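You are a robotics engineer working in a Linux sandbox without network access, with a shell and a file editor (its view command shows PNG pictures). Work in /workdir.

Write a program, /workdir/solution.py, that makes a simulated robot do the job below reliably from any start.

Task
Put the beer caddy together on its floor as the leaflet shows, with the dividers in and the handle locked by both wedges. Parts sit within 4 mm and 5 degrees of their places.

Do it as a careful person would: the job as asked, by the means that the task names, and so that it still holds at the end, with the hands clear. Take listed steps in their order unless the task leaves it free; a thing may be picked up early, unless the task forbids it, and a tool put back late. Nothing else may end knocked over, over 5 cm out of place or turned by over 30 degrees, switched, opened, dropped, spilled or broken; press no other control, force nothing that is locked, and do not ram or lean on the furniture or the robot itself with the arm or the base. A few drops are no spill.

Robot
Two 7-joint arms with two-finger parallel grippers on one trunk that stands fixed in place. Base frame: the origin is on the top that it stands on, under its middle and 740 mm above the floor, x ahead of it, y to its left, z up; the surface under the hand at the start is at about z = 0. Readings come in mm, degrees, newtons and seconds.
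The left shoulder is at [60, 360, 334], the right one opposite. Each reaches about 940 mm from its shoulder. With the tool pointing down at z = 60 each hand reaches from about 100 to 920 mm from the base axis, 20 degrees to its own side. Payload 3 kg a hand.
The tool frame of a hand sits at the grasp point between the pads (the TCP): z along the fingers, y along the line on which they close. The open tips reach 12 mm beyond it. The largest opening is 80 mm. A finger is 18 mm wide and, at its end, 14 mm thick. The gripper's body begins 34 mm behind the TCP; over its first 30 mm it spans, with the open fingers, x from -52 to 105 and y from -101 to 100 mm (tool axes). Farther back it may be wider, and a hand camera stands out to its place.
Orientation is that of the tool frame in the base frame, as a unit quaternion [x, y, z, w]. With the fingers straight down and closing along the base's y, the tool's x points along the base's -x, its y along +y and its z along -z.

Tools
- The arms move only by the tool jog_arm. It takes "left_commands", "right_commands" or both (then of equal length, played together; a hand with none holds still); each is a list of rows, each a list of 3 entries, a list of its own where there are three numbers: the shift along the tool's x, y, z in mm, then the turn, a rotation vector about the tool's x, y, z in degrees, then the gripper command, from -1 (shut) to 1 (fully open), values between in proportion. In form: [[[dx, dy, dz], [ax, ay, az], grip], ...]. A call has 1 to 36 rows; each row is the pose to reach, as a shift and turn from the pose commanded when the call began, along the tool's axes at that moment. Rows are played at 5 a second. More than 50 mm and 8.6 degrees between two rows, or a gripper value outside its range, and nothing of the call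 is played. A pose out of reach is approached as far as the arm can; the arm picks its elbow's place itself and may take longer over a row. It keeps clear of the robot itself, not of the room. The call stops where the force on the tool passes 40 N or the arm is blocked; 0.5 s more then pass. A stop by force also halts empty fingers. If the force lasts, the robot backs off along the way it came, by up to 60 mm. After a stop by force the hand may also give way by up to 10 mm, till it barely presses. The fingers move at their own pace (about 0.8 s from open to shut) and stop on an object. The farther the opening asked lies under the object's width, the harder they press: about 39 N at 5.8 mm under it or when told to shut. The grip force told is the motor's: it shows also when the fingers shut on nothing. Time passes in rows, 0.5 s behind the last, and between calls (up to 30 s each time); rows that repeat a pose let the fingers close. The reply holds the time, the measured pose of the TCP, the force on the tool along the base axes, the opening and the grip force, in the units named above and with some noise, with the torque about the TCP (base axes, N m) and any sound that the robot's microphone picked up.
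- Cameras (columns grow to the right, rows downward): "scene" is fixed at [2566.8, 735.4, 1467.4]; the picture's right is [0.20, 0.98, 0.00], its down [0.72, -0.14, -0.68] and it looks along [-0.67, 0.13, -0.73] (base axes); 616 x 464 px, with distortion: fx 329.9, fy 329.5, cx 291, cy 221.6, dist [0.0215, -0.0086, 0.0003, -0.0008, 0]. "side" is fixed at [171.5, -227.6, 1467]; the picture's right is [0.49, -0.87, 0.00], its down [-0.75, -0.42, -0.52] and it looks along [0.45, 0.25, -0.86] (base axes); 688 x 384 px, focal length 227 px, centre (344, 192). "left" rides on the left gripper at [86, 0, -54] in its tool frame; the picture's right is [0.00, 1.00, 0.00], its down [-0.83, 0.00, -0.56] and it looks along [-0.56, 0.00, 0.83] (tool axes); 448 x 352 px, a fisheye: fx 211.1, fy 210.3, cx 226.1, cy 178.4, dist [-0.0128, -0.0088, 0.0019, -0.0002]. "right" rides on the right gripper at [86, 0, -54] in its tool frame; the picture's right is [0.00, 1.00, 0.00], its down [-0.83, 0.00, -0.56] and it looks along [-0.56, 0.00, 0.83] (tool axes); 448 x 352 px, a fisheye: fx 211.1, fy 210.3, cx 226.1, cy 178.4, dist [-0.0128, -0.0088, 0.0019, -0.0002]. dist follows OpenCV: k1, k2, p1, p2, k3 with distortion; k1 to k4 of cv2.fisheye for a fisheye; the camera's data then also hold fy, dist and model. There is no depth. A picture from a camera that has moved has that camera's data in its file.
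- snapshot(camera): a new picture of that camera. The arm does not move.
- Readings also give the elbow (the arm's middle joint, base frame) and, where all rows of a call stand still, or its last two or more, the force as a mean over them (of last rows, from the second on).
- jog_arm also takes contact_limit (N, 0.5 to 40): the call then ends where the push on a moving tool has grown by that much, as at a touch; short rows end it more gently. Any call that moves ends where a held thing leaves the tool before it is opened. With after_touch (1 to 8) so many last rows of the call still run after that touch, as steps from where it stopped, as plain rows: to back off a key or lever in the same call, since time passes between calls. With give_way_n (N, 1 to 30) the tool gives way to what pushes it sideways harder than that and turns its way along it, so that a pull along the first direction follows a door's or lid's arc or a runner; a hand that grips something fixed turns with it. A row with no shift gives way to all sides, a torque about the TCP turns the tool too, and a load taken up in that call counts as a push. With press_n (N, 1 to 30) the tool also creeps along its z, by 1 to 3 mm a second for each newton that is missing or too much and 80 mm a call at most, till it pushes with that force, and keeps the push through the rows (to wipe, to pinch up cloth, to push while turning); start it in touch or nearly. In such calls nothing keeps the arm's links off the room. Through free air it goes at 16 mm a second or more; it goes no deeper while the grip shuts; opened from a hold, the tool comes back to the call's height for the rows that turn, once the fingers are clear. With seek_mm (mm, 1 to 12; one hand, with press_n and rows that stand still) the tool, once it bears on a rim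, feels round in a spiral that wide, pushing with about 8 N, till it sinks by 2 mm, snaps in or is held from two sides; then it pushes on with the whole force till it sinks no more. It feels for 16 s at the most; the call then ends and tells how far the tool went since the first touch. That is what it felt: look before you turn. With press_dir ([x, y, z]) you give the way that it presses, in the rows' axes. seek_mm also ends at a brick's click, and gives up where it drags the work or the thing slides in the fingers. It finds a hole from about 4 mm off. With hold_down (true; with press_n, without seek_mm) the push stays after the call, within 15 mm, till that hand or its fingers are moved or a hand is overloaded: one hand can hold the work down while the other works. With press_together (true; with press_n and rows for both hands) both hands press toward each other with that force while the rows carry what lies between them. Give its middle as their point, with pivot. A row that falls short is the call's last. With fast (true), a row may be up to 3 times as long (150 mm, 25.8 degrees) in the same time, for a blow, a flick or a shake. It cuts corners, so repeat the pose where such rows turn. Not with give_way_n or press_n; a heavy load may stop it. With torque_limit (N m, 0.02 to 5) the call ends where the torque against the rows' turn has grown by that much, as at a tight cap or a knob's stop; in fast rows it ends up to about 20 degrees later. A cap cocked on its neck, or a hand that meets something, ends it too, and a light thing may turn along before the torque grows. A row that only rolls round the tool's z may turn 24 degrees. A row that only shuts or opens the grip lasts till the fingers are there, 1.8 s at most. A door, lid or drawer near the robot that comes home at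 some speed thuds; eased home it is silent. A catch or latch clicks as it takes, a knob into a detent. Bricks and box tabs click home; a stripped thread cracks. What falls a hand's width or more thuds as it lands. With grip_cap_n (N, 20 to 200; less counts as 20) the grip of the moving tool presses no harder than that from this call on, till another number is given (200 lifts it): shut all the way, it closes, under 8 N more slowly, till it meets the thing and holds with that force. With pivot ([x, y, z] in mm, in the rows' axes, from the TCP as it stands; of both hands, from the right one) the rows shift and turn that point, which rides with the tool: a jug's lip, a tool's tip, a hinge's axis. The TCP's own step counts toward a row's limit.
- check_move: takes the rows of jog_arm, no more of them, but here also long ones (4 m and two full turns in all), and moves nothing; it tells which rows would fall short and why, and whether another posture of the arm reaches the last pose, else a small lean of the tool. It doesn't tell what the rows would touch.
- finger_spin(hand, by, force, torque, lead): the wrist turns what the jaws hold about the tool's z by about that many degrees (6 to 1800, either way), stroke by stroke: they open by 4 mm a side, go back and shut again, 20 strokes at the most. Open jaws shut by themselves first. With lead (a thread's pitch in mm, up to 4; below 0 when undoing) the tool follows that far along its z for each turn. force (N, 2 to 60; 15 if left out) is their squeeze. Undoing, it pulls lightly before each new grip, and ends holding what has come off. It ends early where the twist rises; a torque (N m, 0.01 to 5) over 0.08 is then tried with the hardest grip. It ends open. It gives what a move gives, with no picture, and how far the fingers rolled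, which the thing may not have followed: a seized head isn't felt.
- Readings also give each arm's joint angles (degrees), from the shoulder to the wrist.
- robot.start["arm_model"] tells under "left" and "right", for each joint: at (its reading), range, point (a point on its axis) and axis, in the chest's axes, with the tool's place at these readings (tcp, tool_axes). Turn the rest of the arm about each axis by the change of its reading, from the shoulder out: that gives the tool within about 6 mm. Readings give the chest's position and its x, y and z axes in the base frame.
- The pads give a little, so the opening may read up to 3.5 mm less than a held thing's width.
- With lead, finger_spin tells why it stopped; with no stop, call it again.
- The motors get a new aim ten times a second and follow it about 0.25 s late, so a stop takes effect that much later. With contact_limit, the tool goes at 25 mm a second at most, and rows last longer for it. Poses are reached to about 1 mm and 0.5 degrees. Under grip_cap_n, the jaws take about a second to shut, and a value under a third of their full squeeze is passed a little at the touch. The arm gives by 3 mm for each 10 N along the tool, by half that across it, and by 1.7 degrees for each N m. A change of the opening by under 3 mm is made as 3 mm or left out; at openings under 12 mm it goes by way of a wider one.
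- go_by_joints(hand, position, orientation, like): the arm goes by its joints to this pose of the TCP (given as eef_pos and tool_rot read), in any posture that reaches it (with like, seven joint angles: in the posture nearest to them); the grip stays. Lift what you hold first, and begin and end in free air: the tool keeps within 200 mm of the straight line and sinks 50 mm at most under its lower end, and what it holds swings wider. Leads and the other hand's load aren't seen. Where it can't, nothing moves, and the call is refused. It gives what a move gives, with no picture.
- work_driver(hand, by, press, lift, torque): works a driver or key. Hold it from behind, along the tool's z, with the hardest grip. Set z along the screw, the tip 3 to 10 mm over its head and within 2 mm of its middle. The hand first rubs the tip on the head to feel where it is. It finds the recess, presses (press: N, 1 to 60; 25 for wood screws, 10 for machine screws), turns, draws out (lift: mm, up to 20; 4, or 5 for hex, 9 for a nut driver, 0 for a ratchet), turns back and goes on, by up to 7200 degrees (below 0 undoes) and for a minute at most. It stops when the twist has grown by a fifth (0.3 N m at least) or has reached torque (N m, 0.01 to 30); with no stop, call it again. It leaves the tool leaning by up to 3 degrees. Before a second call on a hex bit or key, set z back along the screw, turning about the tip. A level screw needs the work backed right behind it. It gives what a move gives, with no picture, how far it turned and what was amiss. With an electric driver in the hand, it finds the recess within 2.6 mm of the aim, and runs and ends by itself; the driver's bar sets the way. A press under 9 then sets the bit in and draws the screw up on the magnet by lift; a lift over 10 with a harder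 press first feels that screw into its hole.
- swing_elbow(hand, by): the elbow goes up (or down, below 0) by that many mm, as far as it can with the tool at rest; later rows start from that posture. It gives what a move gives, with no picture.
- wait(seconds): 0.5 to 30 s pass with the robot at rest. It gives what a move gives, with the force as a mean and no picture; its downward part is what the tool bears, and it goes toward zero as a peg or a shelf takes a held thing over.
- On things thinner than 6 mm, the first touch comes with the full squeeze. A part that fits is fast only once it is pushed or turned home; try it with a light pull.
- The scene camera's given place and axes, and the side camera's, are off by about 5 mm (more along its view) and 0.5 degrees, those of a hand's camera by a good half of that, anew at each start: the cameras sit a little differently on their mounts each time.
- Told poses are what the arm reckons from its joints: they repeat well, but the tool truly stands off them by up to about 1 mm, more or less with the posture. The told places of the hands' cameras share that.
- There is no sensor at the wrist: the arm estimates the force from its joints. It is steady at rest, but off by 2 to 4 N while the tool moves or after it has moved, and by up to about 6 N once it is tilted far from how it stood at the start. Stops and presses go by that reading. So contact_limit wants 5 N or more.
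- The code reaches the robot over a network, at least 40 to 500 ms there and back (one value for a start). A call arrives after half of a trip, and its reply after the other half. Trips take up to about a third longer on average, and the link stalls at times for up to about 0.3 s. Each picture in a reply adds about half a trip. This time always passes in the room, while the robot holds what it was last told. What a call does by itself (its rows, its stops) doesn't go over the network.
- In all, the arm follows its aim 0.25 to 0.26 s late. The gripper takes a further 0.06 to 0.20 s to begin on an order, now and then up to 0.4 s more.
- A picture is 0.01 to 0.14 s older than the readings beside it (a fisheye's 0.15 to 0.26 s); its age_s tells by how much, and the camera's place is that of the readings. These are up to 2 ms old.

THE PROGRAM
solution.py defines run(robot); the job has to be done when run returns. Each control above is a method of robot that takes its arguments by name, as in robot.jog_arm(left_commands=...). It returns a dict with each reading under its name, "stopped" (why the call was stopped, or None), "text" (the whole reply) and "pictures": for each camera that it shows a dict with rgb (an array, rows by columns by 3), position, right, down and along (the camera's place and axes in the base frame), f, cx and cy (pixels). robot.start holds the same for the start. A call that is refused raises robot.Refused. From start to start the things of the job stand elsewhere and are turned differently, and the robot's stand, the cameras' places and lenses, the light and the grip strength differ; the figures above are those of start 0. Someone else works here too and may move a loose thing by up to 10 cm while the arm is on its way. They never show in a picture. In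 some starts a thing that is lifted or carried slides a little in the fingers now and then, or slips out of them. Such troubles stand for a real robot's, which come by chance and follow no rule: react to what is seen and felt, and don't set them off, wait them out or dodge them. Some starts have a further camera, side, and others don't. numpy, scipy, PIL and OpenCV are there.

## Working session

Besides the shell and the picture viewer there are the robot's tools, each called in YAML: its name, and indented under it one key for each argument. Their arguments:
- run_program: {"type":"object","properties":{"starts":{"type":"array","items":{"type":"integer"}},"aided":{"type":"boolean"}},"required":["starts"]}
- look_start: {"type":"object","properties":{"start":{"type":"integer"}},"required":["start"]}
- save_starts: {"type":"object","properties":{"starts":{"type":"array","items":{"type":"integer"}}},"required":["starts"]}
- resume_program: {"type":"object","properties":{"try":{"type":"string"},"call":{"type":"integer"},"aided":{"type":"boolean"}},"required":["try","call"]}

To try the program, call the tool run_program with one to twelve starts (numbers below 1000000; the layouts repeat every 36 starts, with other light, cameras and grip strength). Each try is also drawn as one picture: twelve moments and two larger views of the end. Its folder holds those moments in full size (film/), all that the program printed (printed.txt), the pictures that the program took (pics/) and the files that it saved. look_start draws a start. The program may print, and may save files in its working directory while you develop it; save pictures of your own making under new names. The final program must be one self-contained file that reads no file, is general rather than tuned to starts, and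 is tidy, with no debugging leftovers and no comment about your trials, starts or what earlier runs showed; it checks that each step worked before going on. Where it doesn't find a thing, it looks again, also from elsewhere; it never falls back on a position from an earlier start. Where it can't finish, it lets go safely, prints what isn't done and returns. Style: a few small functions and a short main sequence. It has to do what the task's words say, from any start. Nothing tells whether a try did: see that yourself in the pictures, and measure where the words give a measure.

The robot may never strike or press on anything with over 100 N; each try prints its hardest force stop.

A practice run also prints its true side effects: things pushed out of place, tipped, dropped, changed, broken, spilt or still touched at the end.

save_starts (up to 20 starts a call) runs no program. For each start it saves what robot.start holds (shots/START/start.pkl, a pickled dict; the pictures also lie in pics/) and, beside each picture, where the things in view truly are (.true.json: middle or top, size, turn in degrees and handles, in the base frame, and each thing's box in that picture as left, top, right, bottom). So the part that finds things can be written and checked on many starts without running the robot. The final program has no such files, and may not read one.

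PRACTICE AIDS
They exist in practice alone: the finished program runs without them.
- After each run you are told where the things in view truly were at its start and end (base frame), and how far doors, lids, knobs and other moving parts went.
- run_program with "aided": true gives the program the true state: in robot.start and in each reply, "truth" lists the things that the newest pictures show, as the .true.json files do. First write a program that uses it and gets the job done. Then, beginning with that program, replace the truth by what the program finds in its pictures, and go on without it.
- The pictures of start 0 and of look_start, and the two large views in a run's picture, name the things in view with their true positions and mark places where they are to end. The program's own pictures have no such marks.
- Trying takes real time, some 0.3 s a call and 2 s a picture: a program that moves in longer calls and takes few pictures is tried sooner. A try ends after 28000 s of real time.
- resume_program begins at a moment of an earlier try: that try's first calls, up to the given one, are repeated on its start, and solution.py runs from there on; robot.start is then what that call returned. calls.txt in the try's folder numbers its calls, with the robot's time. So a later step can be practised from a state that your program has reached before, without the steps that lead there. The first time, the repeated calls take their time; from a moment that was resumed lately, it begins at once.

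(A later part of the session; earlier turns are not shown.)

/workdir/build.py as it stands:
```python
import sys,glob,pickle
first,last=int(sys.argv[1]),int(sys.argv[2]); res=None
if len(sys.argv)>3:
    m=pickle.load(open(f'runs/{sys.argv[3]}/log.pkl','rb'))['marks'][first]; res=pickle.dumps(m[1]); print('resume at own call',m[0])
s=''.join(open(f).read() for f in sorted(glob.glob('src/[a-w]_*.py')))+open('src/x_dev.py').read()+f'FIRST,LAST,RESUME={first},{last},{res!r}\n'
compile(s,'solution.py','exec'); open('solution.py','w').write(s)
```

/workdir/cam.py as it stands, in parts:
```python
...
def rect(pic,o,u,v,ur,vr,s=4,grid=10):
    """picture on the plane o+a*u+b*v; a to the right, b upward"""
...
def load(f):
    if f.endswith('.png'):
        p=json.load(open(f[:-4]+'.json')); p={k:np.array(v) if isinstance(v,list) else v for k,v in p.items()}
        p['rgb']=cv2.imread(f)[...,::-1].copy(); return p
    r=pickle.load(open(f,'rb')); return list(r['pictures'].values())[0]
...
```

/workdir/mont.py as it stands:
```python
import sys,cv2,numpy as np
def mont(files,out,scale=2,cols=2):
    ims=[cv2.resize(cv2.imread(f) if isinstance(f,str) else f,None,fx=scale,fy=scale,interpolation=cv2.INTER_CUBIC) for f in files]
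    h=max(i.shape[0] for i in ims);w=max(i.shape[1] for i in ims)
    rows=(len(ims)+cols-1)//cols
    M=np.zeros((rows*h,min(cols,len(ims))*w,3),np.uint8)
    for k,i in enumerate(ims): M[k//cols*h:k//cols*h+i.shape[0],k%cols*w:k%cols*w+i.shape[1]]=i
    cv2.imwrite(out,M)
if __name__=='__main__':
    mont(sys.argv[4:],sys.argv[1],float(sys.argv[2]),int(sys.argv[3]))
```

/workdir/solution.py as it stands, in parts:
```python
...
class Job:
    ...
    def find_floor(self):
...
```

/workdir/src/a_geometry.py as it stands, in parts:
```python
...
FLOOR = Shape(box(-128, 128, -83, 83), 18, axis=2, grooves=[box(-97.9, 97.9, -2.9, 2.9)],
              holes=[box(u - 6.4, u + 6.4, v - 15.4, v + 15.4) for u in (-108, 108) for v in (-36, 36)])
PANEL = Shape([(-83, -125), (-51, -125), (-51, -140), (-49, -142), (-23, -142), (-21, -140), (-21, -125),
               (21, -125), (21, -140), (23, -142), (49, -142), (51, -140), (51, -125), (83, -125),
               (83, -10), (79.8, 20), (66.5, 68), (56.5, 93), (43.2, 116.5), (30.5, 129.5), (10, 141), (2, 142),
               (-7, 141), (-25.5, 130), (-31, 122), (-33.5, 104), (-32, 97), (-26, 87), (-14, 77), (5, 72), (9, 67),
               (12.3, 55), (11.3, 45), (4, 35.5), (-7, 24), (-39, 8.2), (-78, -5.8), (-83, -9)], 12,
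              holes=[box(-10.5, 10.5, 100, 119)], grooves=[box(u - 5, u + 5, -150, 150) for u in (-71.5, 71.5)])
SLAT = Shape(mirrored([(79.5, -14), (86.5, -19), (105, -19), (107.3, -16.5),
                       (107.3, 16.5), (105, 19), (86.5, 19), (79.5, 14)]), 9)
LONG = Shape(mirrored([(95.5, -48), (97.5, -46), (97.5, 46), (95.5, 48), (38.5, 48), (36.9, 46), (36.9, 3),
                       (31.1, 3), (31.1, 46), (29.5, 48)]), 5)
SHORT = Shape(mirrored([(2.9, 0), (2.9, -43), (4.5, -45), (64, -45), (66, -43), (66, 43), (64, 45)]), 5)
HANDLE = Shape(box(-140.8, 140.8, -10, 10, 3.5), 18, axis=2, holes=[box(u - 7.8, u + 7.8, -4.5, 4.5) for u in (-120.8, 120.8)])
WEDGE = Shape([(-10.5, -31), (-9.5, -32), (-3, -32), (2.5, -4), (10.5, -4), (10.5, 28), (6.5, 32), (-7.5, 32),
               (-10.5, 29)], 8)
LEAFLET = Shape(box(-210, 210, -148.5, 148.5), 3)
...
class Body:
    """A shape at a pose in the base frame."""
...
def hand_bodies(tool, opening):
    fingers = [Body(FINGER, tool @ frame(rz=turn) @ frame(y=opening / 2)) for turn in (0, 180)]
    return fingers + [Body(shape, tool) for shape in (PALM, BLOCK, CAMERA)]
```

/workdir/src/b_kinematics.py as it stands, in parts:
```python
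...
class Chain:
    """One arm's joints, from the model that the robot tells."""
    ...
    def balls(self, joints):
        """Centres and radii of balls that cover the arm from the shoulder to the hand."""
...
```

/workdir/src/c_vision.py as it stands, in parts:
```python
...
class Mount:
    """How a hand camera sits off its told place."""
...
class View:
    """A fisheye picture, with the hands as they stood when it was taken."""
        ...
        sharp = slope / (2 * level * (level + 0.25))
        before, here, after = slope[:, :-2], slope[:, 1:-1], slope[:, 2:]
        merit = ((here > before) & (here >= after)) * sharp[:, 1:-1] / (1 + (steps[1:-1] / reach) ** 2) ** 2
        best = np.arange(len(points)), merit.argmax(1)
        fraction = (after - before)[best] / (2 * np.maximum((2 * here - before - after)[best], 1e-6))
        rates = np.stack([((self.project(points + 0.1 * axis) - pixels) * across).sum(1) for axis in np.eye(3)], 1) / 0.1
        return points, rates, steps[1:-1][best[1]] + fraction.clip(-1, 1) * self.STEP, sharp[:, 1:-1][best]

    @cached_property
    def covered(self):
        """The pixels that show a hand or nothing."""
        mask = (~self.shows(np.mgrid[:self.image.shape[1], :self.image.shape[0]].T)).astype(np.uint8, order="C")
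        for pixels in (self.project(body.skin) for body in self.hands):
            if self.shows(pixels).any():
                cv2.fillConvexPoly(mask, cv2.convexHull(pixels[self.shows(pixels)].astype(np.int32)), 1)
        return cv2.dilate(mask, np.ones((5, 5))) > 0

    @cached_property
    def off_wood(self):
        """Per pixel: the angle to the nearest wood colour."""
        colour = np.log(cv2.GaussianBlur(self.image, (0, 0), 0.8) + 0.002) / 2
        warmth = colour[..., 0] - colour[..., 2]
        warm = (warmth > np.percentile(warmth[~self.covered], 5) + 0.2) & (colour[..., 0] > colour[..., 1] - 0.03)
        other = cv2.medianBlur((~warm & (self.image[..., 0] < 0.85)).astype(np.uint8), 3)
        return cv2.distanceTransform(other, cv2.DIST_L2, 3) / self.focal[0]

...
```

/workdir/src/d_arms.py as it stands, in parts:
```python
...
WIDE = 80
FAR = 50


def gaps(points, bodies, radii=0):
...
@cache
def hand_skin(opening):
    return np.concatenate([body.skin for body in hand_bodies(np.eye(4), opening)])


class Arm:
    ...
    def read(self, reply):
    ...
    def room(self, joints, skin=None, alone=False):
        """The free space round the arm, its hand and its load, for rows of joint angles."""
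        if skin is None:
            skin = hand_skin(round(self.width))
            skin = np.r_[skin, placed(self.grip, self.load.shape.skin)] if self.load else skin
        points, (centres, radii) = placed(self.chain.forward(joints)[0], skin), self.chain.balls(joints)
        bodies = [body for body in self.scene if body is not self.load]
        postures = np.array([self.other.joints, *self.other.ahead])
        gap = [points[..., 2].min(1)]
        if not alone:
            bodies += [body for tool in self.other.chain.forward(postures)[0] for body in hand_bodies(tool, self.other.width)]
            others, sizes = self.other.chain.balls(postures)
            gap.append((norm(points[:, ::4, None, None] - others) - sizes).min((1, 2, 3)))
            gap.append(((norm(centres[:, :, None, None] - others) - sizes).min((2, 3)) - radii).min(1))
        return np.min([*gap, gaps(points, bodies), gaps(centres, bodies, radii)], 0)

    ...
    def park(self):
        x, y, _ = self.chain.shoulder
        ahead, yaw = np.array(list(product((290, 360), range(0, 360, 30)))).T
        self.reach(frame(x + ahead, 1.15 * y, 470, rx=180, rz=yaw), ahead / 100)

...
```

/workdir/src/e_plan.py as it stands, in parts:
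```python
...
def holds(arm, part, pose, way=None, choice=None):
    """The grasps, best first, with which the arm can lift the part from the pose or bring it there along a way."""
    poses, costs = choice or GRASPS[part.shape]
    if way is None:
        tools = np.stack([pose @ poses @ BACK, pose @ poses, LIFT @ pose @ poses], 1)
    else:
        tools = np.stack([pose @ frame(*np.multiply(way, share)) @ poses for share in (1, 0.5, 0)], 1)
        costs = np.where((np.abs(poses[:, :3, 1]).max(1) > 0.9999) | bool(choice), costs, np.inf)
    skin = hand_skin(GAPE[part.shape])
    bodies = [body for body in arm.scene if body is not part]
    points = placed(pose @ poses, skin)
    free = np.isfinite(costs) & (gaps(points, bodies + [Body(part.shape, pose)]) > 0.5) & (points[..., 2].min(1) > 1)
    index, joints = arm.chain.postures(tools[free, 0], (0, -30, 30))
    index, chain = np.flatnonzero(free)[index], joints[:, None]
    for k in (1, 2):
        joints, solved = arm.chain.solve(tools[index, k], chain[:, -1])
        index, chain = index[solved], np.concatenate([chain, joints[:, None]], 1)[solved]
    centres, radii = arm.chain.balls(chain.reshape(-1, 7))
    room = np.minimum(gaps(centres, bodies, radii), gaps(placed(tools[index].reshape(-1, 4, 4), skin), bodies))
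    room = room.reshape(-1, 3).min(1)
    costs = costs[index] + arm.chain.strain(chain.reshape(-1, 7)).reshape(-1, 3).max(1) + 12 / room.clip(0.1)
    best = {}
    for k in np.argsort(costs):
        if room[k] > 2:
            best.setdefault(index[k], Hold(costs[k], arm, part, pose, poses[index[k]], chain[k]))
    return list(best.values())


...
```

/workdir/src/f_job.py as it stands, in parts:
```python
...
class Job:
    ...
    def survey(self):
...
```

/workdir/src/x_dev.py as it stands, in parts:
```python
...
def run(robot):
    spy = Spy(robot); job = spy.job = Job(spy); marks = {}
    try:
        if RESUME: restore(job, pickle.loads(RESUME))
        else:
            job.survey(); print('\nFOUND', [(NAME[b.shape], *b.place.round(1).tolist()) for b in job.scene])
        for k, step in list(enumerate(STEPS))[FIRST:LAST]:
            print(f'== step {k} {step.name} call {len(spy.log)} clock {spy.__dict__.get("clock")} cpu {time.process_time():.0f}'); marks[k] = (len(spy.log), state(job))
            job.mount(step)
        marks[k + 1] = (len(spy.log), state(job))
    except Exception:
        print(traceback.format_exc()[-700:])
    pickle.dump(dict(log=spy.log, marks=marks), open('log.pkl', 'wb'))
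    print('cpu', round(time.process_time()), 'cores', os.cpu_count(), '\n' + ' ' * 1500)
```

run_program:
  starts: [2]

```text
start 2: the program ran to its end; ended at 107 s after 40 calls; force stops 0; side effects: none; picture: runs/009_start2/film.png
truly, at the start (base frame, mm): end panel middle [850.0, -300.0, 145.0], turned 90.0 degrees; side slat middle [820.0, -110.0, 23.0], turned -90.0 degrees; side slat middle [782.0, -110.0, 23.0], turned -90.0 degrees; side slat middle [744.0, -110.0, 23.0], turned -90.0 degrees; short divider middle [875.0, -130.0, 49.0], turned -90.0 degrees; walnut wedge middle [730.0, -285.0, 36.0], turned 0.0 degrees; end panel middle [270.0, -300.0, 145.0], turned 90.0 degrees; side slat middle [376.0, -110.0, 23.0], turned -90.0 degrees; side slat middle [338.0, -110.0, 23.0], turned -90.0 degrees; side slat middle [300.0, -110.0, 23.0], turned -90.0 degrees; short divider middle [921.0, -130.0, 49.0], turned -90.0 degrees; walnut wedge middle [389.0, -285.0, 36.0], turned 180.0 degrees; long divider middle [225.0, -120.0, 52.0], turned -90.0 degrees; handle bar middle [557.0, -29.0, 9.0], turned -176.0 degrees; caddy leaflet middle [578.0, -424.0, 133.0], turned -179.0 degrees; caddy floor middle [560.0, -165.0, 9.0], turned 180.0 degrees
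truly, at the end (base frame, mm): end panel middle [724.0, -192.0, 57.0], turned -94.0 degrees; side slat middle [820.0, -110.0, 23.0], turned -90.0 degrees; side slat middle [782.0, -110.0, 23.0], turned -90.0 degrees; side slat middle [741.0, -109.0, 23.0], turned -90.0 degrees; short divider middle [878.0, -123.0, 49.0], turned -90.0 degrees; walnut wedge middle [730.0, -286.0, 36.0], turned 0.0 degrees; end panel middle [270.0, -300.0, 145.0], turned 90.0 degrees; side slat middle [376.0, -110.0, 23.0], turned -90.0 degrees; side slat middle [338.0, -110.0, 23.0], turned -90.0 degrees; side slat middle [300.0, -110.0, 23.0], turned -90.0 degrees; short divider middle [921.0, -130.0, 49.0], turned -90.0 degrees; walnut wedge middle [389.0, -285.0, 36.0], turned 180.0 degrees; long divider middle [225.0, -120.0, 52.0], turned -90.0 degrees; handle bar middle [557.0, -29.0, 9.0], turned -176.0 degrees; caddy floor middle [560.0, -165.0, 9.0], turned 180.0 degrees; caddy leaflet middle [578.0, -424.0, 133.0], turned -179.0 degrees
 300.5, -110.4, 24.1), ('WEDGE', 945.9, -312.9, 41.3)]
== step 0 end panel call 33 clock 89.2 cpu 110
pick right [ 847.6 -299.7  146.6] support 0.85 moved [-2.8  0.7 -0.1 -0.2  0.1  0.1]
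width 11.8 force [-0.3  0.1 -2.3]
  #40 stopped (right hand): the held thing left the tool; the commanded pose is now the measured one
Traceback (most recent call last):
  File "solution.py", line 1064, in run
    job.mount(step)
    ~~~~~~~~~^^^^^^
  File "solution.py", line 1024, in mount
    return self.insert(puts[0], step)
           ~~~~~~~~~~~^^^^^^^^^^^^^^^
  File "solution.py", line 984, in insert
    arm.travel(put.joints[0])
    ~~~~~~~~~~^^^^^^^^^^^^^^^
  File "solution.py", line 697, in travel
    self.swing(joints)
    ~~~~~~~~~~^^^^^^^^
  File "solution.py", line 638, in swing
    self.read(reply)
    ~~~~~~~~~^^^^^^^
  File "solution.py", line 594, in read
    raise Trouble("the part slipped out of the fingers")
<run_path>.Trouble: the part slipped out of the fingers

cpu 111 cores 2
```

```bash
cd /workdir; cat runs/009_start2/printed.txt | head -5 | cut -c1-900; tail -8 runs/009_start2/calls.txt; ls runs/009_start2/film
```

```text
[0.8 0.7 0.7]   #13 the right forearm leant on something, up to 18 N
  #15 the right forearm leant on something, up to 21 N
[1.0] [0.9] [0.8 0.8 0.8] [1.0] [0.5 0.4 0.4] [0.9] [0.5 0.5 0.5] [0.9 0.8] [0.9 0.8] [0.9 0.8] [0.9 0.8] [0.8 0.8 0.8] [0.9] [0.7 0.7 0.1] [0.1 0.1 0.0] 
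FOUND [('FLOOR', 560.2, -165.2, 10.0), ('LEAFLET', 578.8, -404.1, 135.4), ('PANEL', 850.4, -300.4, 146.7), ('PANEL', 270.1, -300.3, 145.9), ('HANDLE', 556.7, -29.7, 9.8), ('SHORT', 875.9, -130.4, 49.5), ('SLAT', 376.7, -109.9, 24.1), ('SLAT', 781.2, -110.2, 24.6), ('SLAT', 819.9, -110.3, 24.5), ('SLAT', 338.8, -110.5, 24.2), ('SLAT', 737.6, -109.7, 28.2), ('SLAT', 300.5, -110.4, 24.1), ('WEDGE', 945.9, -312.9, 41.3)]
== step 0 end panel call 33 clock 89.2 cpu 110
33 89.2 s go_by_joints
34 95.5 s go_by_joints
35 95.7 s snapshot
36 97.2 s jog_arm
37 100.2 s jog_arm
38 101.5 s jog_arm
39 104.0 s jog_arm
40 106.7 s go_by_joints
00_0s.png
01_6s.png
02_12s.png
03_17s.png
04_26s.png
05_32s.png
06_72s.png
07_79s.png
08_85s.png
09_95s.png
10_102s.png
11_107s.png
```

View /workdir/runs/009_start2/film.png

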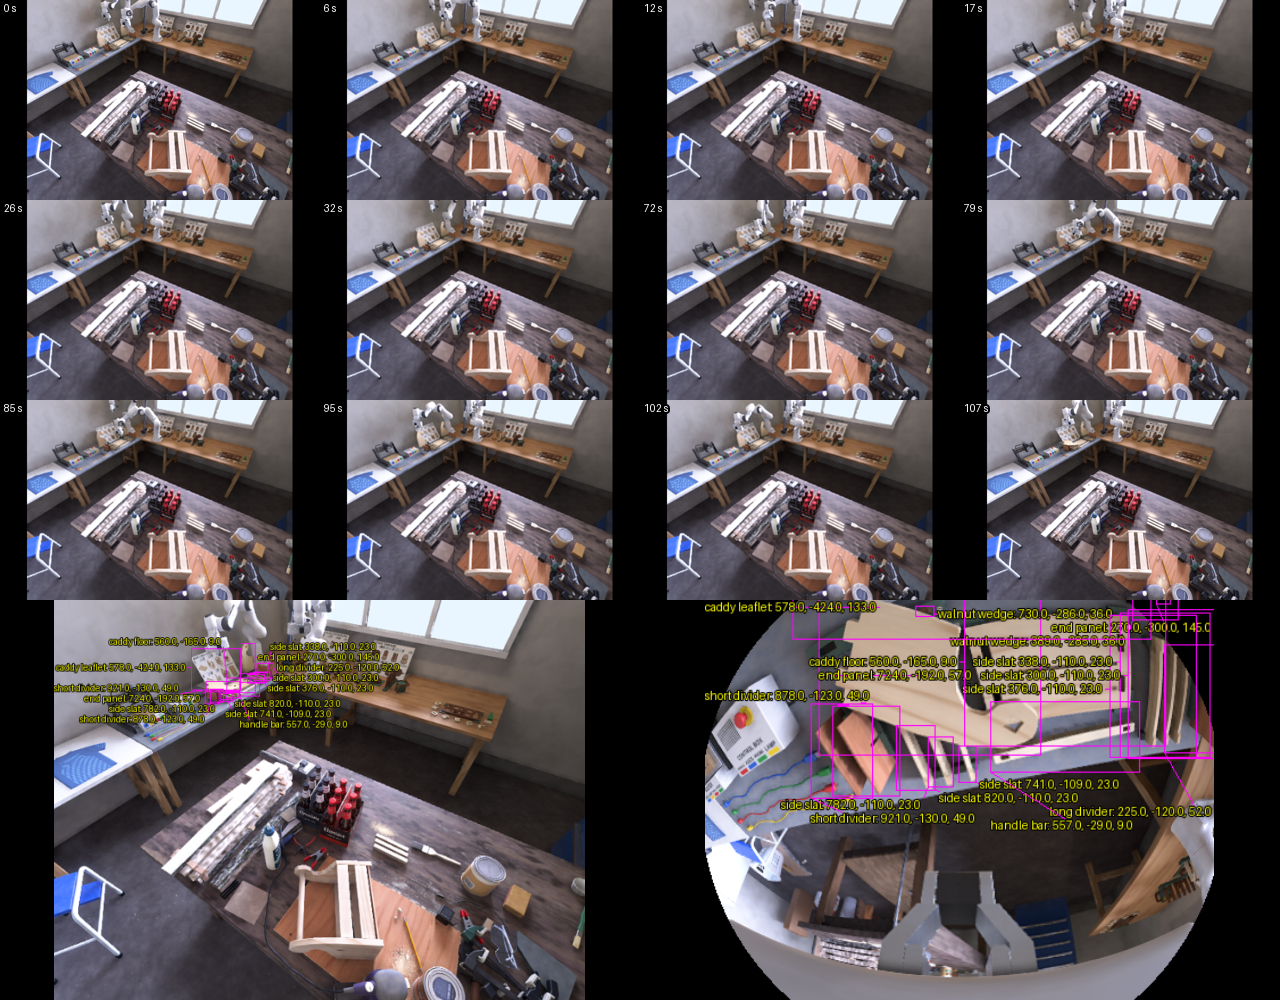

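```bash
cd /workdir && cat > lg.py <<'E'
from dev import *
SHAPES = dict(FLOOR=FLOOR, LEAFLET=LEAFLET, PANEL=PANEL, SLAT=SLAT, LONG=LONG, SHORT=SHORT, HANDLE=HANDLE, WEDGE=WEDGE)
class Log:
    def __init__(s,run):
        s.dir=glob.glob(f'/workdir/runs/{run}')[0]; d=pickle.load(open(s.dir+'/log.pkl','rb')); s.log=d['log']; s.marks=d['marks']
    def scene(s,n):
        st=s.log[n-1]['state']; B=[Body(SHAPES[a],p) for a,p,_ in st['scene']]
        return B,[b for b,x in zip(B,st['scene']) if x[2]],{k:B[a['load']] for k,a in st['arms'].items() if a['load'] is not None}
    def view(s,n,M=None):
        e=s.log[n-1]; k=e['kw']['camera']; A=e['state']['arms']
        m=M[k] if M else Mount()
        if not M: m.pose=A[k]['mount']
        v=View(e['reply']['pictures'][k],m,[b for a in A.values() for b in hand_bodies(a['tool'],a['width'])]); v.side=k; v.n=n; v.tool=A[k]['tool']; return v
    def snaps(s,a=1,b=10**6): return [n for n,e in enumerate(s.log,1) if e['name']=='snapshot' and a<=n<=b]
    def show(s,a,b):
        for n in range(a,min(b,len(s.log))+1):
            e=s.log[n-1]; r=e.get('reply',{}); kw=e['kw']
            if e['name']=='snapshot': print(n,'snap',kw['camera']); continue
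            k=kw.get('hand') or ('left' if 'left_commands' in kw else 'right')
            if not r: print(n,e); continue
            print(n,'/'.join(e['where'][-3:]),k[0],r['clock'],np.round(r[k+'_eef_pos'],1),'q',np.round(r[k+'_joint angles']).astype(int),'F',np.array(r[k+'_contact_force']),'w',r[k+'_grip_width'],r[k+'_finger_force'],(r['stopped'] or '')[:40])
if __name__=='__main__':
    Log(sys.argv[1]).show(int(sys.argv[2]),int(sys.argv[3]))
E
python lg.py 009_start2 1 40 | grep -v snap; python - <<'E'
from lg import *
L=Log('009_start2')
for n in (13,15,17): print(L.log[n-1]['reply']['right_elbow'],L.log[n-1]['kw']['like'])
M={'left':Mount(),'right':Mount()}
mont([(np.sqrt(L.view(n).image[...,::-1])*255).astype(np.uint8) for n in L.snaps(1,19)],'tmp/m.png',.8,4)
E
```

```text
1 find_floor/move/jog l 1.2 [556.2  59.9 450.7] q [27  3  4 97  0 80 31] F [ 0.9  0.2 -1. ] w 80.0 0.0 
2 find_floor/move/jog r 2.5 [ 536.7 -418.7  450.3] q [ -6 -15  -1 117   0  77  -7] F [-0.8 -0.4 -0.6] w 80.0 0.2 
5 reach/travel/swing r 5.8 [ 349.5 -414.   469.7] q [-10 -48  -1 140   0  88  20] F [ 0.1  1.1 -0.4] w 80.0 0.1 
6 reach/travel/swing l 8.2 [668.5 -76.1 367.4] q [ 32  41   7  53  -4  85 -18] F [-0.4 -0.2 -0.3] w 80.0 0.1 
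8 reach/travel/swing l 11.5 [369.  -36.8 385.1] q [ 54 -10  -2 122   0  67 -48] F [ 2.2 -0.9  0.3] w 80.0 0.0 
10 reach/travel/swing l 14.3 [ 464.2 -147.5  392. ] q [  53   14    1   93   -9   70 -114] F [-0.5 -0.6  0.1] w 80.0 0.0 
12 reach/travel/swing l 17.5 [349.6 414.1 469.7] q [  -6  -48   -3  140   -2   88 -158] F [ 1.1 -1.1 -0.6] w 80.0 0.0 
13 reach/travel/swing r 21.8 [ 420.4 -241.5  406.2] q [  32  -38   -8  145  -17   66 -119] F [-0.6 -0.2 -2.5] w 80.0 0.1 
15 reach/travel/swing r 25.8 [ 655.2 -242.2  380.5] q [ 8 11  3 96 -1 77 -8] F [-0.3  0.5 -2.3] w 80.0 0.1 
17 reach/travel/swing r 28.6 [707.8 -79.1 381.7] q [24 29 -1 70  0 81 53] F [-0.2  0.  -0.3] w 80.0 0.1 
19 reach/travel/swing r 32.1 [ 349.7 -414.6  470. ] q [-11 -48   0 140   0  88  49] F [-0.4  0.1 -0.8] w 80.0 0.0 
20 reach/travel/swing r 65.6 [ 560.3 -198.2  146. ] q [  8  14  10 131 -11  37 -63] F [-0.8 -0.5 -1.9] w 80.0 0.0 
22 reach/travel/swing r 68.9 [ 527.1 -165.4  146. ] q [ 18  12   4 133   1  39  22] F [ 0.3 -0.4  0.2] w 80.0 0.0 
24 reach/travel/swing r 72.0 [ 554.9 -132.6  145.6] q [ 28  16  -4 129   9  35  97] F [ 0.3 -0.7 -0.2] w 80.0 0.1 
26 reach/travel/swing r 75.2 [ 349.9 -414.2  469.8] q [-11 -48   0 140   0  88  49] F [-0.7 -0.2 -1. ] w 80.0 0.0 
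27 reach/travel/swing l 79.0 [ 592.3 -159.9  146. ] q [  46   46   -2   79   -2   54 -124] F [ 0.9 -0.5 -0.4] w 80.0 0.1 
29 reach/travel/swing l 82.1 [ 560.4 -132.1  146.7] q [ 55  41 -12  86   6  56 -48] F [-0.1 -0.4 -1.4] w 80.0 0.0 
31 reach/travel/swing l 85.4 [ 528.1 -159.4  146. ] q [46 40  1 87  2 56 36] F [1.5 0.  0.1] w 80.0 0.0 
33 reach/travel/swing l 89.2 [350.2 414.2 470. ] q [-11 -48   0 140   0  88  49] F [0.7 0.3 0.8] w 80.0 0.0 
34 pick/travel/swing r 95.5 [ 848.7 -300.   333.3] q [ 1 43  6 58 -6 70  6] F [ 0. -1. -1.] w 80.0 0.1 
36 pick/move/jog r 97.2 [ 845.5 -298.9  334.2] q [ 1 42  6 59 -6 69  7] F [-0.6 -0.7 -1.4] w 49.9 0.1 
37 pick/move/jog r 100.2 [ 855.3 -299.2  274.8] q [ 1 46  6 61 -6 64  7] F [-0.3  0.  -2.2] w 49.9 0.1 
38 fingers/move/jog r 101.5 [ 855.2 -299.2  274.4] q [ 1 46  6 61 -6 64  7] F [-0.3  0.1 -2.3] w 11.8 29.5 
39 pick/move/jog r 104.0 [ 855.4 -299.2  324.5] q [ 1 46  6 54 -6 71  6] F [-1.1  0.5 -4. ] w 11.8 29.9 
40 insert/travel/swing r 106.7 [ 710.3 -172.2  331.3] q [ 17  20  -3  94  11  62 -65] F [-0.7 -0.3 -0.7] w 0.0 21.9 stopped (right hand): the held thing lef
[-44.1, -437.9, 634.1] [31.06433163464757, -37.83005746872901, -7.152998431433165, 144.75409474661643, -15.693651789644134, 66.54036078031224, -119.3918821466178]
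[201.0, -334.9, 627.9] [7.657506355443038, 11.232079435771114, 4.122408088461143, 96.00604426553267, -1.4508444911801688, 76.94507140138569, -7.90324928903757]
[268.0, -269.1, 569.1] [24.353875860609836, 29.210733318342562, -1.299847365199573, 70.09706828392285, 0.7978652177595693, 80.81289005932958, 53.077476933203044]
```

View /workdir/tmp/m.png

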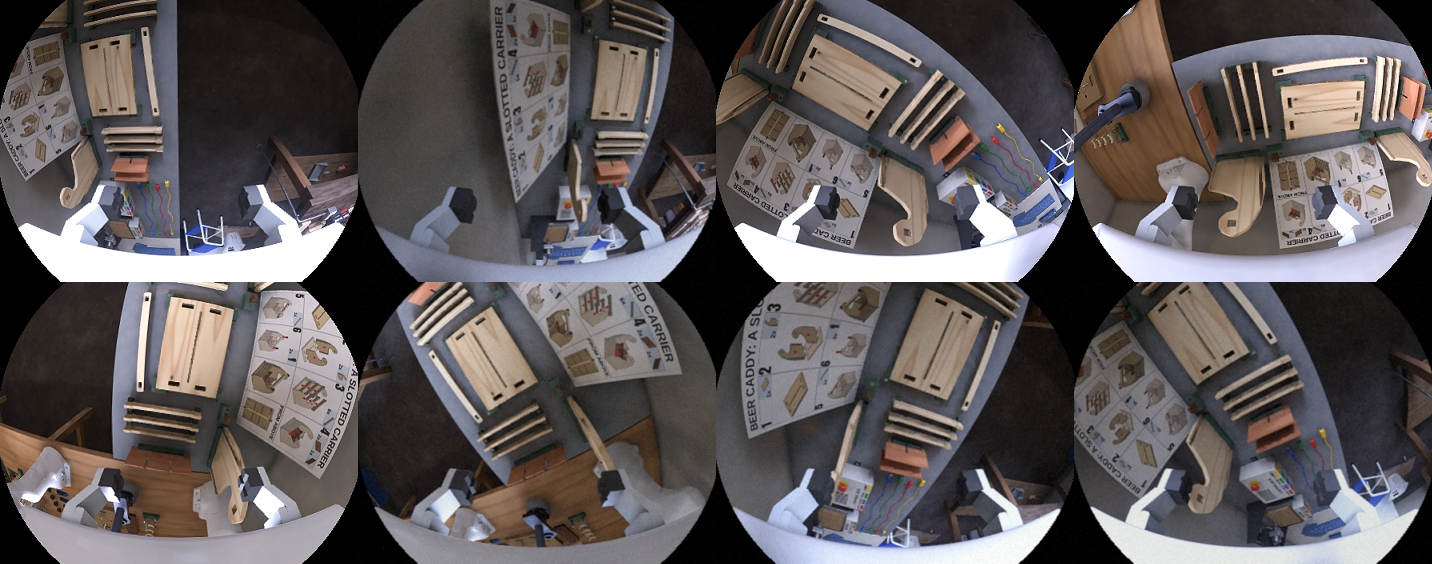

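```bash
cd /workdir && python - <<'E'
from lg import *
L=Log('009_start2')
print(L.log[12]['reply']['text'][-420:]); print({k:v for k,v in L.log[12]['reply'].items() if not k.startswith(('left','right','chest','text'))})
d=pickle.load(open('shots/2/start.pkl','rb')); c=Chain(d,'right')
for a,b in((5,13),(13,15)):
    q=np.linspace(L.log[a-1]['reply']['right_joint angles'],L.log[b-1]['reply']['right_joint angles'],5); C,r=c.balls(q); print((C[...,1]-r).min(1),(C[...,0]-r).min(1),(C[...,1]+r).max(1))
C,r=c.balls(np.array([L.log[12]['reply']['right_joint angles']])); print(np.c_[C[0],r].round()[:13].tolist())
ims=[cv2.imread(f'runs/009_start2/film/{f}')[:150,100:330] for f in ('03_17s.png','04_26s.png','11_107s.png')]
print(cv2.imread('runs/009_start2/film/03_17s.png').shape)
mont(ims+[cv2.resize(cv2.imread('start0/pics/000_side.png'),None,fx=.35,fy=.35)],'tmp/m2.png',2.5,2)
E
```

```text
ot: [0.961, -0.256, 0.105, 0.029]
right_contact_force: [-0.6, -0.2, -2.5]
right_moment: [-0.13, -0.13, 0.15]
right_grip_width: 80.0
right_finger_force: 0.1
right_joint angles: [32.1, -37.9, -7.9, 144.8, -16.6, 66.5, -118.9]
right_elbow: [-44.1, -437.9, 634.1]
the right forearm leant on something, up to 18 N
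chest position: [0.1, 0.0, 333.9]
chest axes: [[1.0, 0.0, -0.0001], [0.0, 1.0, -0.0003], [0.0001, 0.0003, 1.0]]
{'stopped': None, 'clock': 21.8, 'the right forearm leant on something, up to 18 N': '', 'pictures': {}}
[-509.23 -472.92 -502.75 -525.67 -540.91] [-216.05 -210.48 -197.89 -179.32 -156.02] [-224.71 -240.47 -210.25 -177.84 -133.81]
[-540.91 -497.95 -465.31 -445.84 -440.74] [-156.02 -118.33  -69.41  -12.81   -7.97] [-133.81 -124.97 -112.2  -110.82 -124.23]
[[314.0, -277.0, 602.0, 52.0], [297.0, -249.0, 595.0, 52.0], [281.0, -222.0, 589.0, 53.0], [267.0, -198.0, 584.0, 53.0], [234.0, -226.0, 599.0, 52.0], [202.0, -256.0, 615.0, 52.0], [168.0, -293.0, 633.0, 54.0], [138.0, -336.0, 652.0, 56.0], [95.0, -375.0, 673.0, 58.0], [35.0, -406.0, 693.0, 58.0], [-19.0, -434.0, 712.0, 58.0], [-24.0, -479.0, 630.0, 62.0], [-63.0, -398.0, 637.0, 62.0]]
(400, 640, 3)
```

View /workdir/tmp/m2.png

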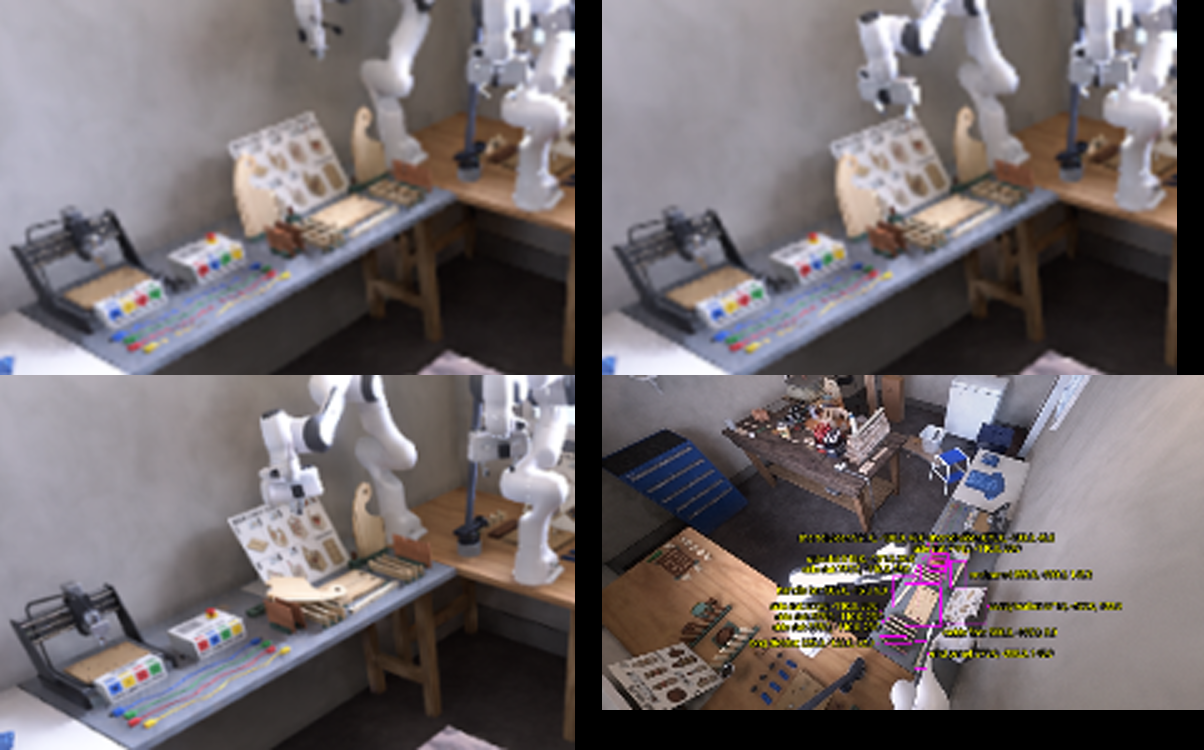

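View /workdir/shots/0/pics/000_side.png

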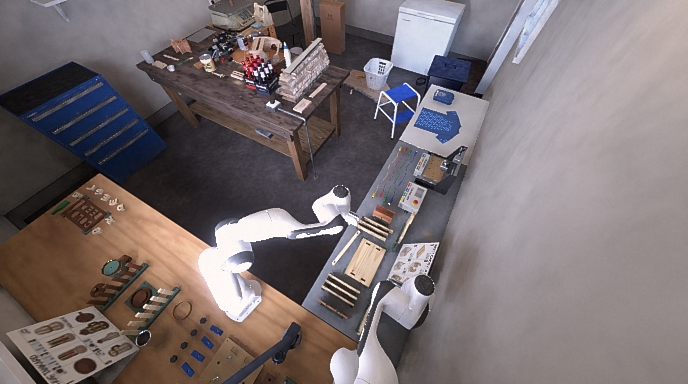

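```bash
cd /workdir && python - <<'E'
from lg import *
from cam import rect
L=Log('009_start2')
d=pickle.load(open('runs/008_start13/survey.pkl','rb'))
ims=[rect(p,(0,0,0),(1,0,0),(0,1,0),(-100,1100),(-700,120),.7,50) for p in (d['views'][1]['pic'],L.log[8]['reply']['pictures']['left'])]
mont([cv2.convertScaleAbs(i,alpha=1.7) for i in ims],'tmp/m.png',1,2)
E
```

```text
(no output)
```

View /workdir/tmp/m.png

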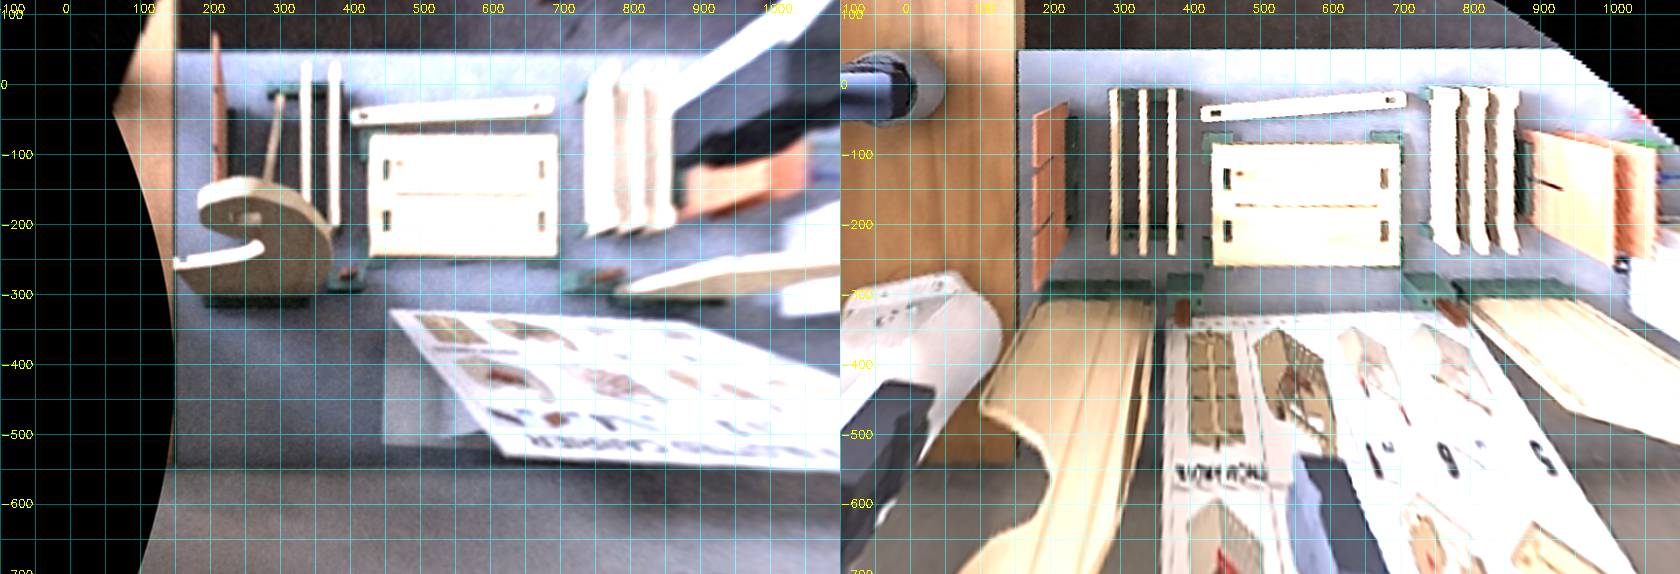

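```bash
cd /workdir && python - <<'E'
s=open('src/d_arms.py').read()
s=s.replace('''@cache
def hand_skin''','''def bounds(points, radii=0):
    """For each row of points or balls: its least distance from the table, the trunk and the limit on the right."""
    x, y, z = np.moveaxis(points, -1, 0)
    return (np.min([z, np.hypot(x, y) - 60, y - RIGHT_LIMIT], 0) - radii).min(1)


@cache
def hand_skin''')
s=s.replace("FAR = 50\n","FAR = 50\nRIGHT_LIMIT = -530\n")
s=s.replace("gap = [points[..., 2].min(1)]","gap = [bounds(points), bounds(centres, radii)]").replace("1.15 * y, 470","y + 20, 470")
open('src/d_arms.py','w').write(s)
s=open('src/e_plan.py').read()
s=s.replace("(points[..., 2].min(1) > 1)","(bounds(points) > 1)")
s=s.replace("    room = room.reshape(-1, 3).min(1)\n","    room = np.minimum(room, bounds(centres, radii)).reshape(-1, 3).min(1)\n")
open('src/e_plan.py','w').write(s)
s=open('src/c_vision.py').read()
a=s.index("        colour = np.log(cv2.GaussianBlur(self.image, (0, 0), 0.8) + 0.002)");b=s.index("    @cached_property\n    def grain")
s=s[:a]+'''        red, green, blue = np.moveaxis(np.sqrt(cv2.GaussianBlur(self.image, (0, 0), 0.8) + 0.004), -1, 0)
        warmth = np.log(red / blue)
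        warm = warmth - np.percentile(warmth[~self.covered], 5) > 0.27 - 0.15 * red ** 2
        other = ~(warm & (red > green)) & (red < 0.95)
        return cv2.distanceTransform(cv2.medianBlur(other.astype(np.uint8), 3), cv2.DIST_L2, 3) / self.focal[0]

'''+s[b:]
open('src/c_vision.py','w').write(s)
E
cat >> src/x_dev.py <<'E'
def quick(self):
    views = self.find_floor()
    self.right.park()
    for arm, sights in ((self.left, [((200, -40, 60), 430, 125, 35), ((-220, -40, 60), 450, 80, 35), ((-200, 0, 60), 430, 10, 25)]),
                        (self.right, [((-250, 0, 60), 420, 60, 15), ((220, -30, 60), 430, 200, 30), ((320, 0, 40), 390, 150, 22)])):
        views += [self.view(arm, *sight, lowest=330) for sight in sights]
        arm.park()
E
python build.py 0 0; echo "Job.survey=quick" >> solution.py; sed -i 's/^        marks\[k + 1\] = /        marks[LAST] = /' src/x_dev.py solution.py
```

```text
(no output)
```

run_program:
  starts: [6,18,21,28]

```text
start 6: the program ran to its end; ended at 28 s after 19 calls; force stops 0; side effects: none; picture: runs/010_start6/film.png
truly, at the start (base frame, mm): end panel middle [850.0, -300.0, 145.0], turned 90.0 degrees; side slat middle [820.0, -110.0, 23.0], turned -90.0 degrees; side slat middle [782.0, -110.0, 23.0], turned -90.0 degrees; side slat middle [744.0, -110.0, 23.0], turned -90.0 degrees; short divider middle [875.0, -130.0, 49.0], turned -90.0 degrees; walnut wedge middle [730.0, -285.0, 36.0], turned 0.0 degrees; end panel middle [270.0, -300.0, 145.0], turned 90.0 degrees; side slat middle [376.0, -110.0, 23.0], turned -90.0 degrees; side slat middle [338.0, -110.0, 23.0], turned -90.0 degrees; side slat middle [300.0, -110.0, 23.0], turned -90.0 degrees; short divider middle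 [921.0, -130.0, 49.0], turned -90.0 degrees; walnut wedge middle [390.0, -285.0, 36.0], turned -180.0 degrees; long divider middle [225.0, -120.0, 52.0], turned -90.0 degrees; handle bar middle [569.0, -6.0, 9.0], turned -170.0 degrees; caddy leaflet middle [531.0, -448.0, 133.0], turned 180.0 degrees; caddy floor middle [560.0, -165.0, 9.0], turned 180.0 degrees
truly, at the end (base frame, mm): end panel middle [850.0, -300.0, 145.0], turned 90.0 degrees; side slat middle [820.0, -110.0, 23.0], turned -90.0 degrees; side slat middle [782.0, -110.0, 23.0], turned -90.0 degrees; side slat middle [744.0, -110.0, 23.0], turned -90.0 degrees; short divider middle [875.0, -130.0, 49.0], turned -90.0 degrees; walnut wedge middle [730.0, -285.0, 36.0], turned 0.0 degrees; end panel middle [270.0, -300.0, 145.0], turned 90.0 degrees; side slat middle [376.0, -110.0, 23.0], turned -90.0 degrees; side slat middle [338.0, -110.0, 23.0], turned -90.0 degrees; side slat middle [300.0, -110.0, 23.0], turned -90.0 degrees; short divider middle [921.0, -130.0, 49.0], turned -90.0 degrees; walnut wedge middle [390.0, -285.0, 36.0], turned -180.0 degrees; long divider middle [225.0, -120.0, 52.0], turned -90.0 degrees; handle bar middle [569.0, -6.0, 9.0], turned -170.0 degrees; caddy leaflet middle [531.0, -448.0, 133.0], turned 180.0 degrees
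[0.9] 
FOUND [('FLOOR', 560.0, -167.3, 4.9)]
cpu 3 cores 2

start 18: the program ran to its end; ended at 31 s after 20 calls; force stops 0; side effects: none; picture: runs/010_start18/film.png
truly, at the start (base frame, mm): end panel middle [850.0, -400.0, 145.0], turned 90.0 degrees; side slat middle [820.0, -210.0, 23.0], turned -90.0 degrees; side slat middle [782.0, -210.0, 23.0], turned -90.0 degrees; side slat middle [744.0, -210.0, 23.0], turned -90.0 degrees; short divider middle [875.0, -230.0, 49.0], turned -90.0 degrees; walnut wedge middle [730.0, -385.0, 36.0], turned 0.0 degrees; end panel middle [270.0, -400.0, 145.0], turned 90.0 degrees; side slat middle [376.0, -210.0, 23.0], turned -90.0 degrees; side slat middle [338.0, -210.0, 23.0], turned -90.0 degrees; side slat middle [271.0, -195.0, 19.0], turned -86.0 degrees; short divider middle [921.0, -230.0, 49.0], turned -90.0 degrees; walnut wedge middle [390.0, -385.0, 36.0], turned -180.0 degrees; long divider middle [225.0, -220.0, 52.0], turned -90.0 degrees; handle bar middle [553.0, -117.0, 9.0], turned 165.0 degrees; caddy floor middle [560.0, -265.0, 9.0], turned 180.0 degrees
truly, at the end (base frame, mm): end panel middle [850.0, -400.0, 145.0], turned 90.0 degrees; side slat middle [820.0, -210.0, 23.0], turned -90.0 degrees; side slat middle [782.0, -210.0, 23.0], turned -90.0 degrees; side slat middle [744.0, -210.0, 23.0], turned -90.0 degrees; short divider middle [875.0, -230.0, 49.0], turned -90.0 degrees; walnut wedge middle [730.0, -385.0, 36.0], turned 0.0 degrees; end panel middle [270.0, -400.0, 145.0], turned 90.0 degrees; side slat middle [376.0, -210.0, 23.0], turned -90.0 degrees; side slat middle [338.0, -210.0, 23.0], turned -90.0 degrees; side slat middle [271.0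, -195.0, 19.0], turned -86.0 degrees; short divider middle [921.0, -230.0, 49.0], turned -90.0 degrees; walnut wedge middle [390.0, -385.0, 36.0], turned -180.0 degrees; long divider middle [225.0, -220.0, 52.0], turned -90.0 degrees; handle bar middle [553.0, -117.0, 9.0], turned 165.0 degrees
[0.7 0.7 0.7] 
FOUND [('FLOOR', 559.5, -268.1, 14.2)]
cpu 3 cores 2

start 21: the program ran to its end; ended at 28 s after 19 calls; force stops 0; side effects: none; picture: runs/010_start21/film.png
truly, at the start (base frame, mm): end panel middle [850.0, -300.0, 145.0], turned 90.0 degrees; side slat middle [820.0, -110.0, 23.0], turned -90.0 degrees; side slat middle [782.0, -110.0, 23.0], turned -90.0 degrees; side slat middle [745.0, -145.0, 19.0], turned -91.0 degrees; short divider middle [875.0, -130.0, 49.0], turned -90.0 degrees; walnut wedge middle [730.0, -285.0, 36.0], turned 0.0 degrees; end panel middle [270.0, -300.0, 145.0], turned 90.0 degrees; side slat middle [376.0, -110.0, 23.0], turned -90.0 degrees; side slat middle [338.0, -110.0, 23.0], turned -90.0 degrees; side slat middle [300.0, -110.0, 23.0], turned -90.0 degrees; short divider middle [921.0, -130.0, 49.0], turned -90.0 degrees; walnut wedge middle [390.0, -285.0, 36.0], turned -180.0 degrees; long divider middle [225.0, -120.0, 52.0], turned -90.0 degrees; handle bar middle [546.0, -13.0, 9.0], turned -172.0 degrees; caddy leaflet middle [574.0, -422.0, 133.0], turned 180.0 degrees; caddy floor middle [560.0, -165.0, 9.0], turned 180.0 degrees
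truly, at the end (base frame, mm): end panel middle [850.0, -300.0, 145.0], turned 90.0 degrees; side slat middle [820.0, -110.0, 23.0], turned -90.0 degrees; side slat middle [782.0, -110.0, 23.0], turned -90.0 degrees; side slat middle [745.0, -145.0, 19.0], turned -91.0 degrees; short divider middle [875.0, -130.0, 49.0], turned -90.0 degrees; walnut wedge middle [730.0, -285.0, 36.0], turned 0.0 degrees; end panel middle [270.0, -300.0, 145.0], turned 90.0 degrees; side slat middle [376.0, -110.0, 23.0], turned -90.0 degrees; side slat middle [338.0, -110.0, 23.0], turned -90.0 degrees; side slat middle [300.0, -110.0, 23.0], turned -90.0 degrees; short divider middle [921.0, -130.0, 49.0], turned -90.0 degrees; walnut wedge middle [390.0, -285.0, 36.0], turned -180.0 degrees; long divider middle [225.0, -120.0, 52.0], turned -90.0 degrees; handle bar middle [546.0, -13.0, 9.0], turned -172.0 degrees
[0.9] 
FOUND [('FLOOR', 560.1, -167.8, 12.0)]
cpu 3 cores 2

start 28: the program ran to its end; ended at 36 s after 19 calls; force stops 0; side effects: none; picture: runs/010_start28/film.png
truly, at the start (base frame, mm): end panel middle [850.0, -350.0, 145.0], turned 90.0 degrees; side slat middle [820.0, -160.0, 23.0], turned -90.0 degrees; side slat middle [782.0, -160.0, 23.0], turned -90.0 degrees; side slat middle [744.0, -160.0, 23.0], turned -90.0 degrees; short divider middle [875.0, -180.0, 49.0], turned -90.0 degrees; walnut wedge middle [730.0, -335.0, 36.0], turned 0.0 degrees; end panel middle [270.0, -350.0, 145.0], turned 90.0 degrees; side slat middle [376.0, -160.0, 23.0], turned -90.0 degrees; side slat middle [338.0, -160.0, 23.0], turned -90.0 degrees; side slat middle [300.0, -160.0, 23.0], turned -90.0 degrees; short divider middle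 [921.0, -180.0, 49.0], turned -90.0 degrees; walnut wedge middle [390.0, -335.0, 36.0], turned -180.0 degrees; long divider middle [225.0, -170.0, 52.0], turned -90.0 degrees; handle bar middle [560.0, -61.0, 9.0], turned 161.0 degrees; caddy leaflet middle [581.0, -478.0, 133.0], turned 177.0 degrees; caddy floor middle [560.0, -215.0, 9.0], turned 180.0 degrees
truly, at the end (base frame, mm): end panel middle [850.0, -350.0, 145.0], turned 90.0 degrees; side slat middle [820.0, -160.0, 23.0], turned -90.0 degrees; side slat middle [782.0, -160.0, 23.0], turned -90.0 degrees; side slat middle [744.0, -160.0, 23.0], turned -90.0 degrees; short divider middle [875.0, -180.0, 49.0], turned -90.0 degrees; walnut wedge middle [730.0, -335.0, 36.0], turned 0.0 degrees; end panel middle [270.0, -350.0, 145.0], turned 90.0 degrees; side slat middle [376.0, -160.0, 23.0], turned -90.0 degrees; side slat middle [338.0, -160.0, 23.0], turned -90.0 degrees; side slat middle [300.0, -160.0, 23.0], turned -90.0 degrees; short divider middle [921.0, -180.0, 49.0], turned -90.0 degrees; walnut wedge middle [390.0, -335.0, 36.0], turned -180.0 degrees; long divider middle [225.0, -170.0, 52.0], turned -90.0 degrees; handle bar middle [560.0, -61.0, 9.0], turned 161.0 degrees
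[0.8 0.8 0.8] 
FOUND [('FLOOR', 563.8, -219.1, 7.2)]
cpu 4 cores 2
```

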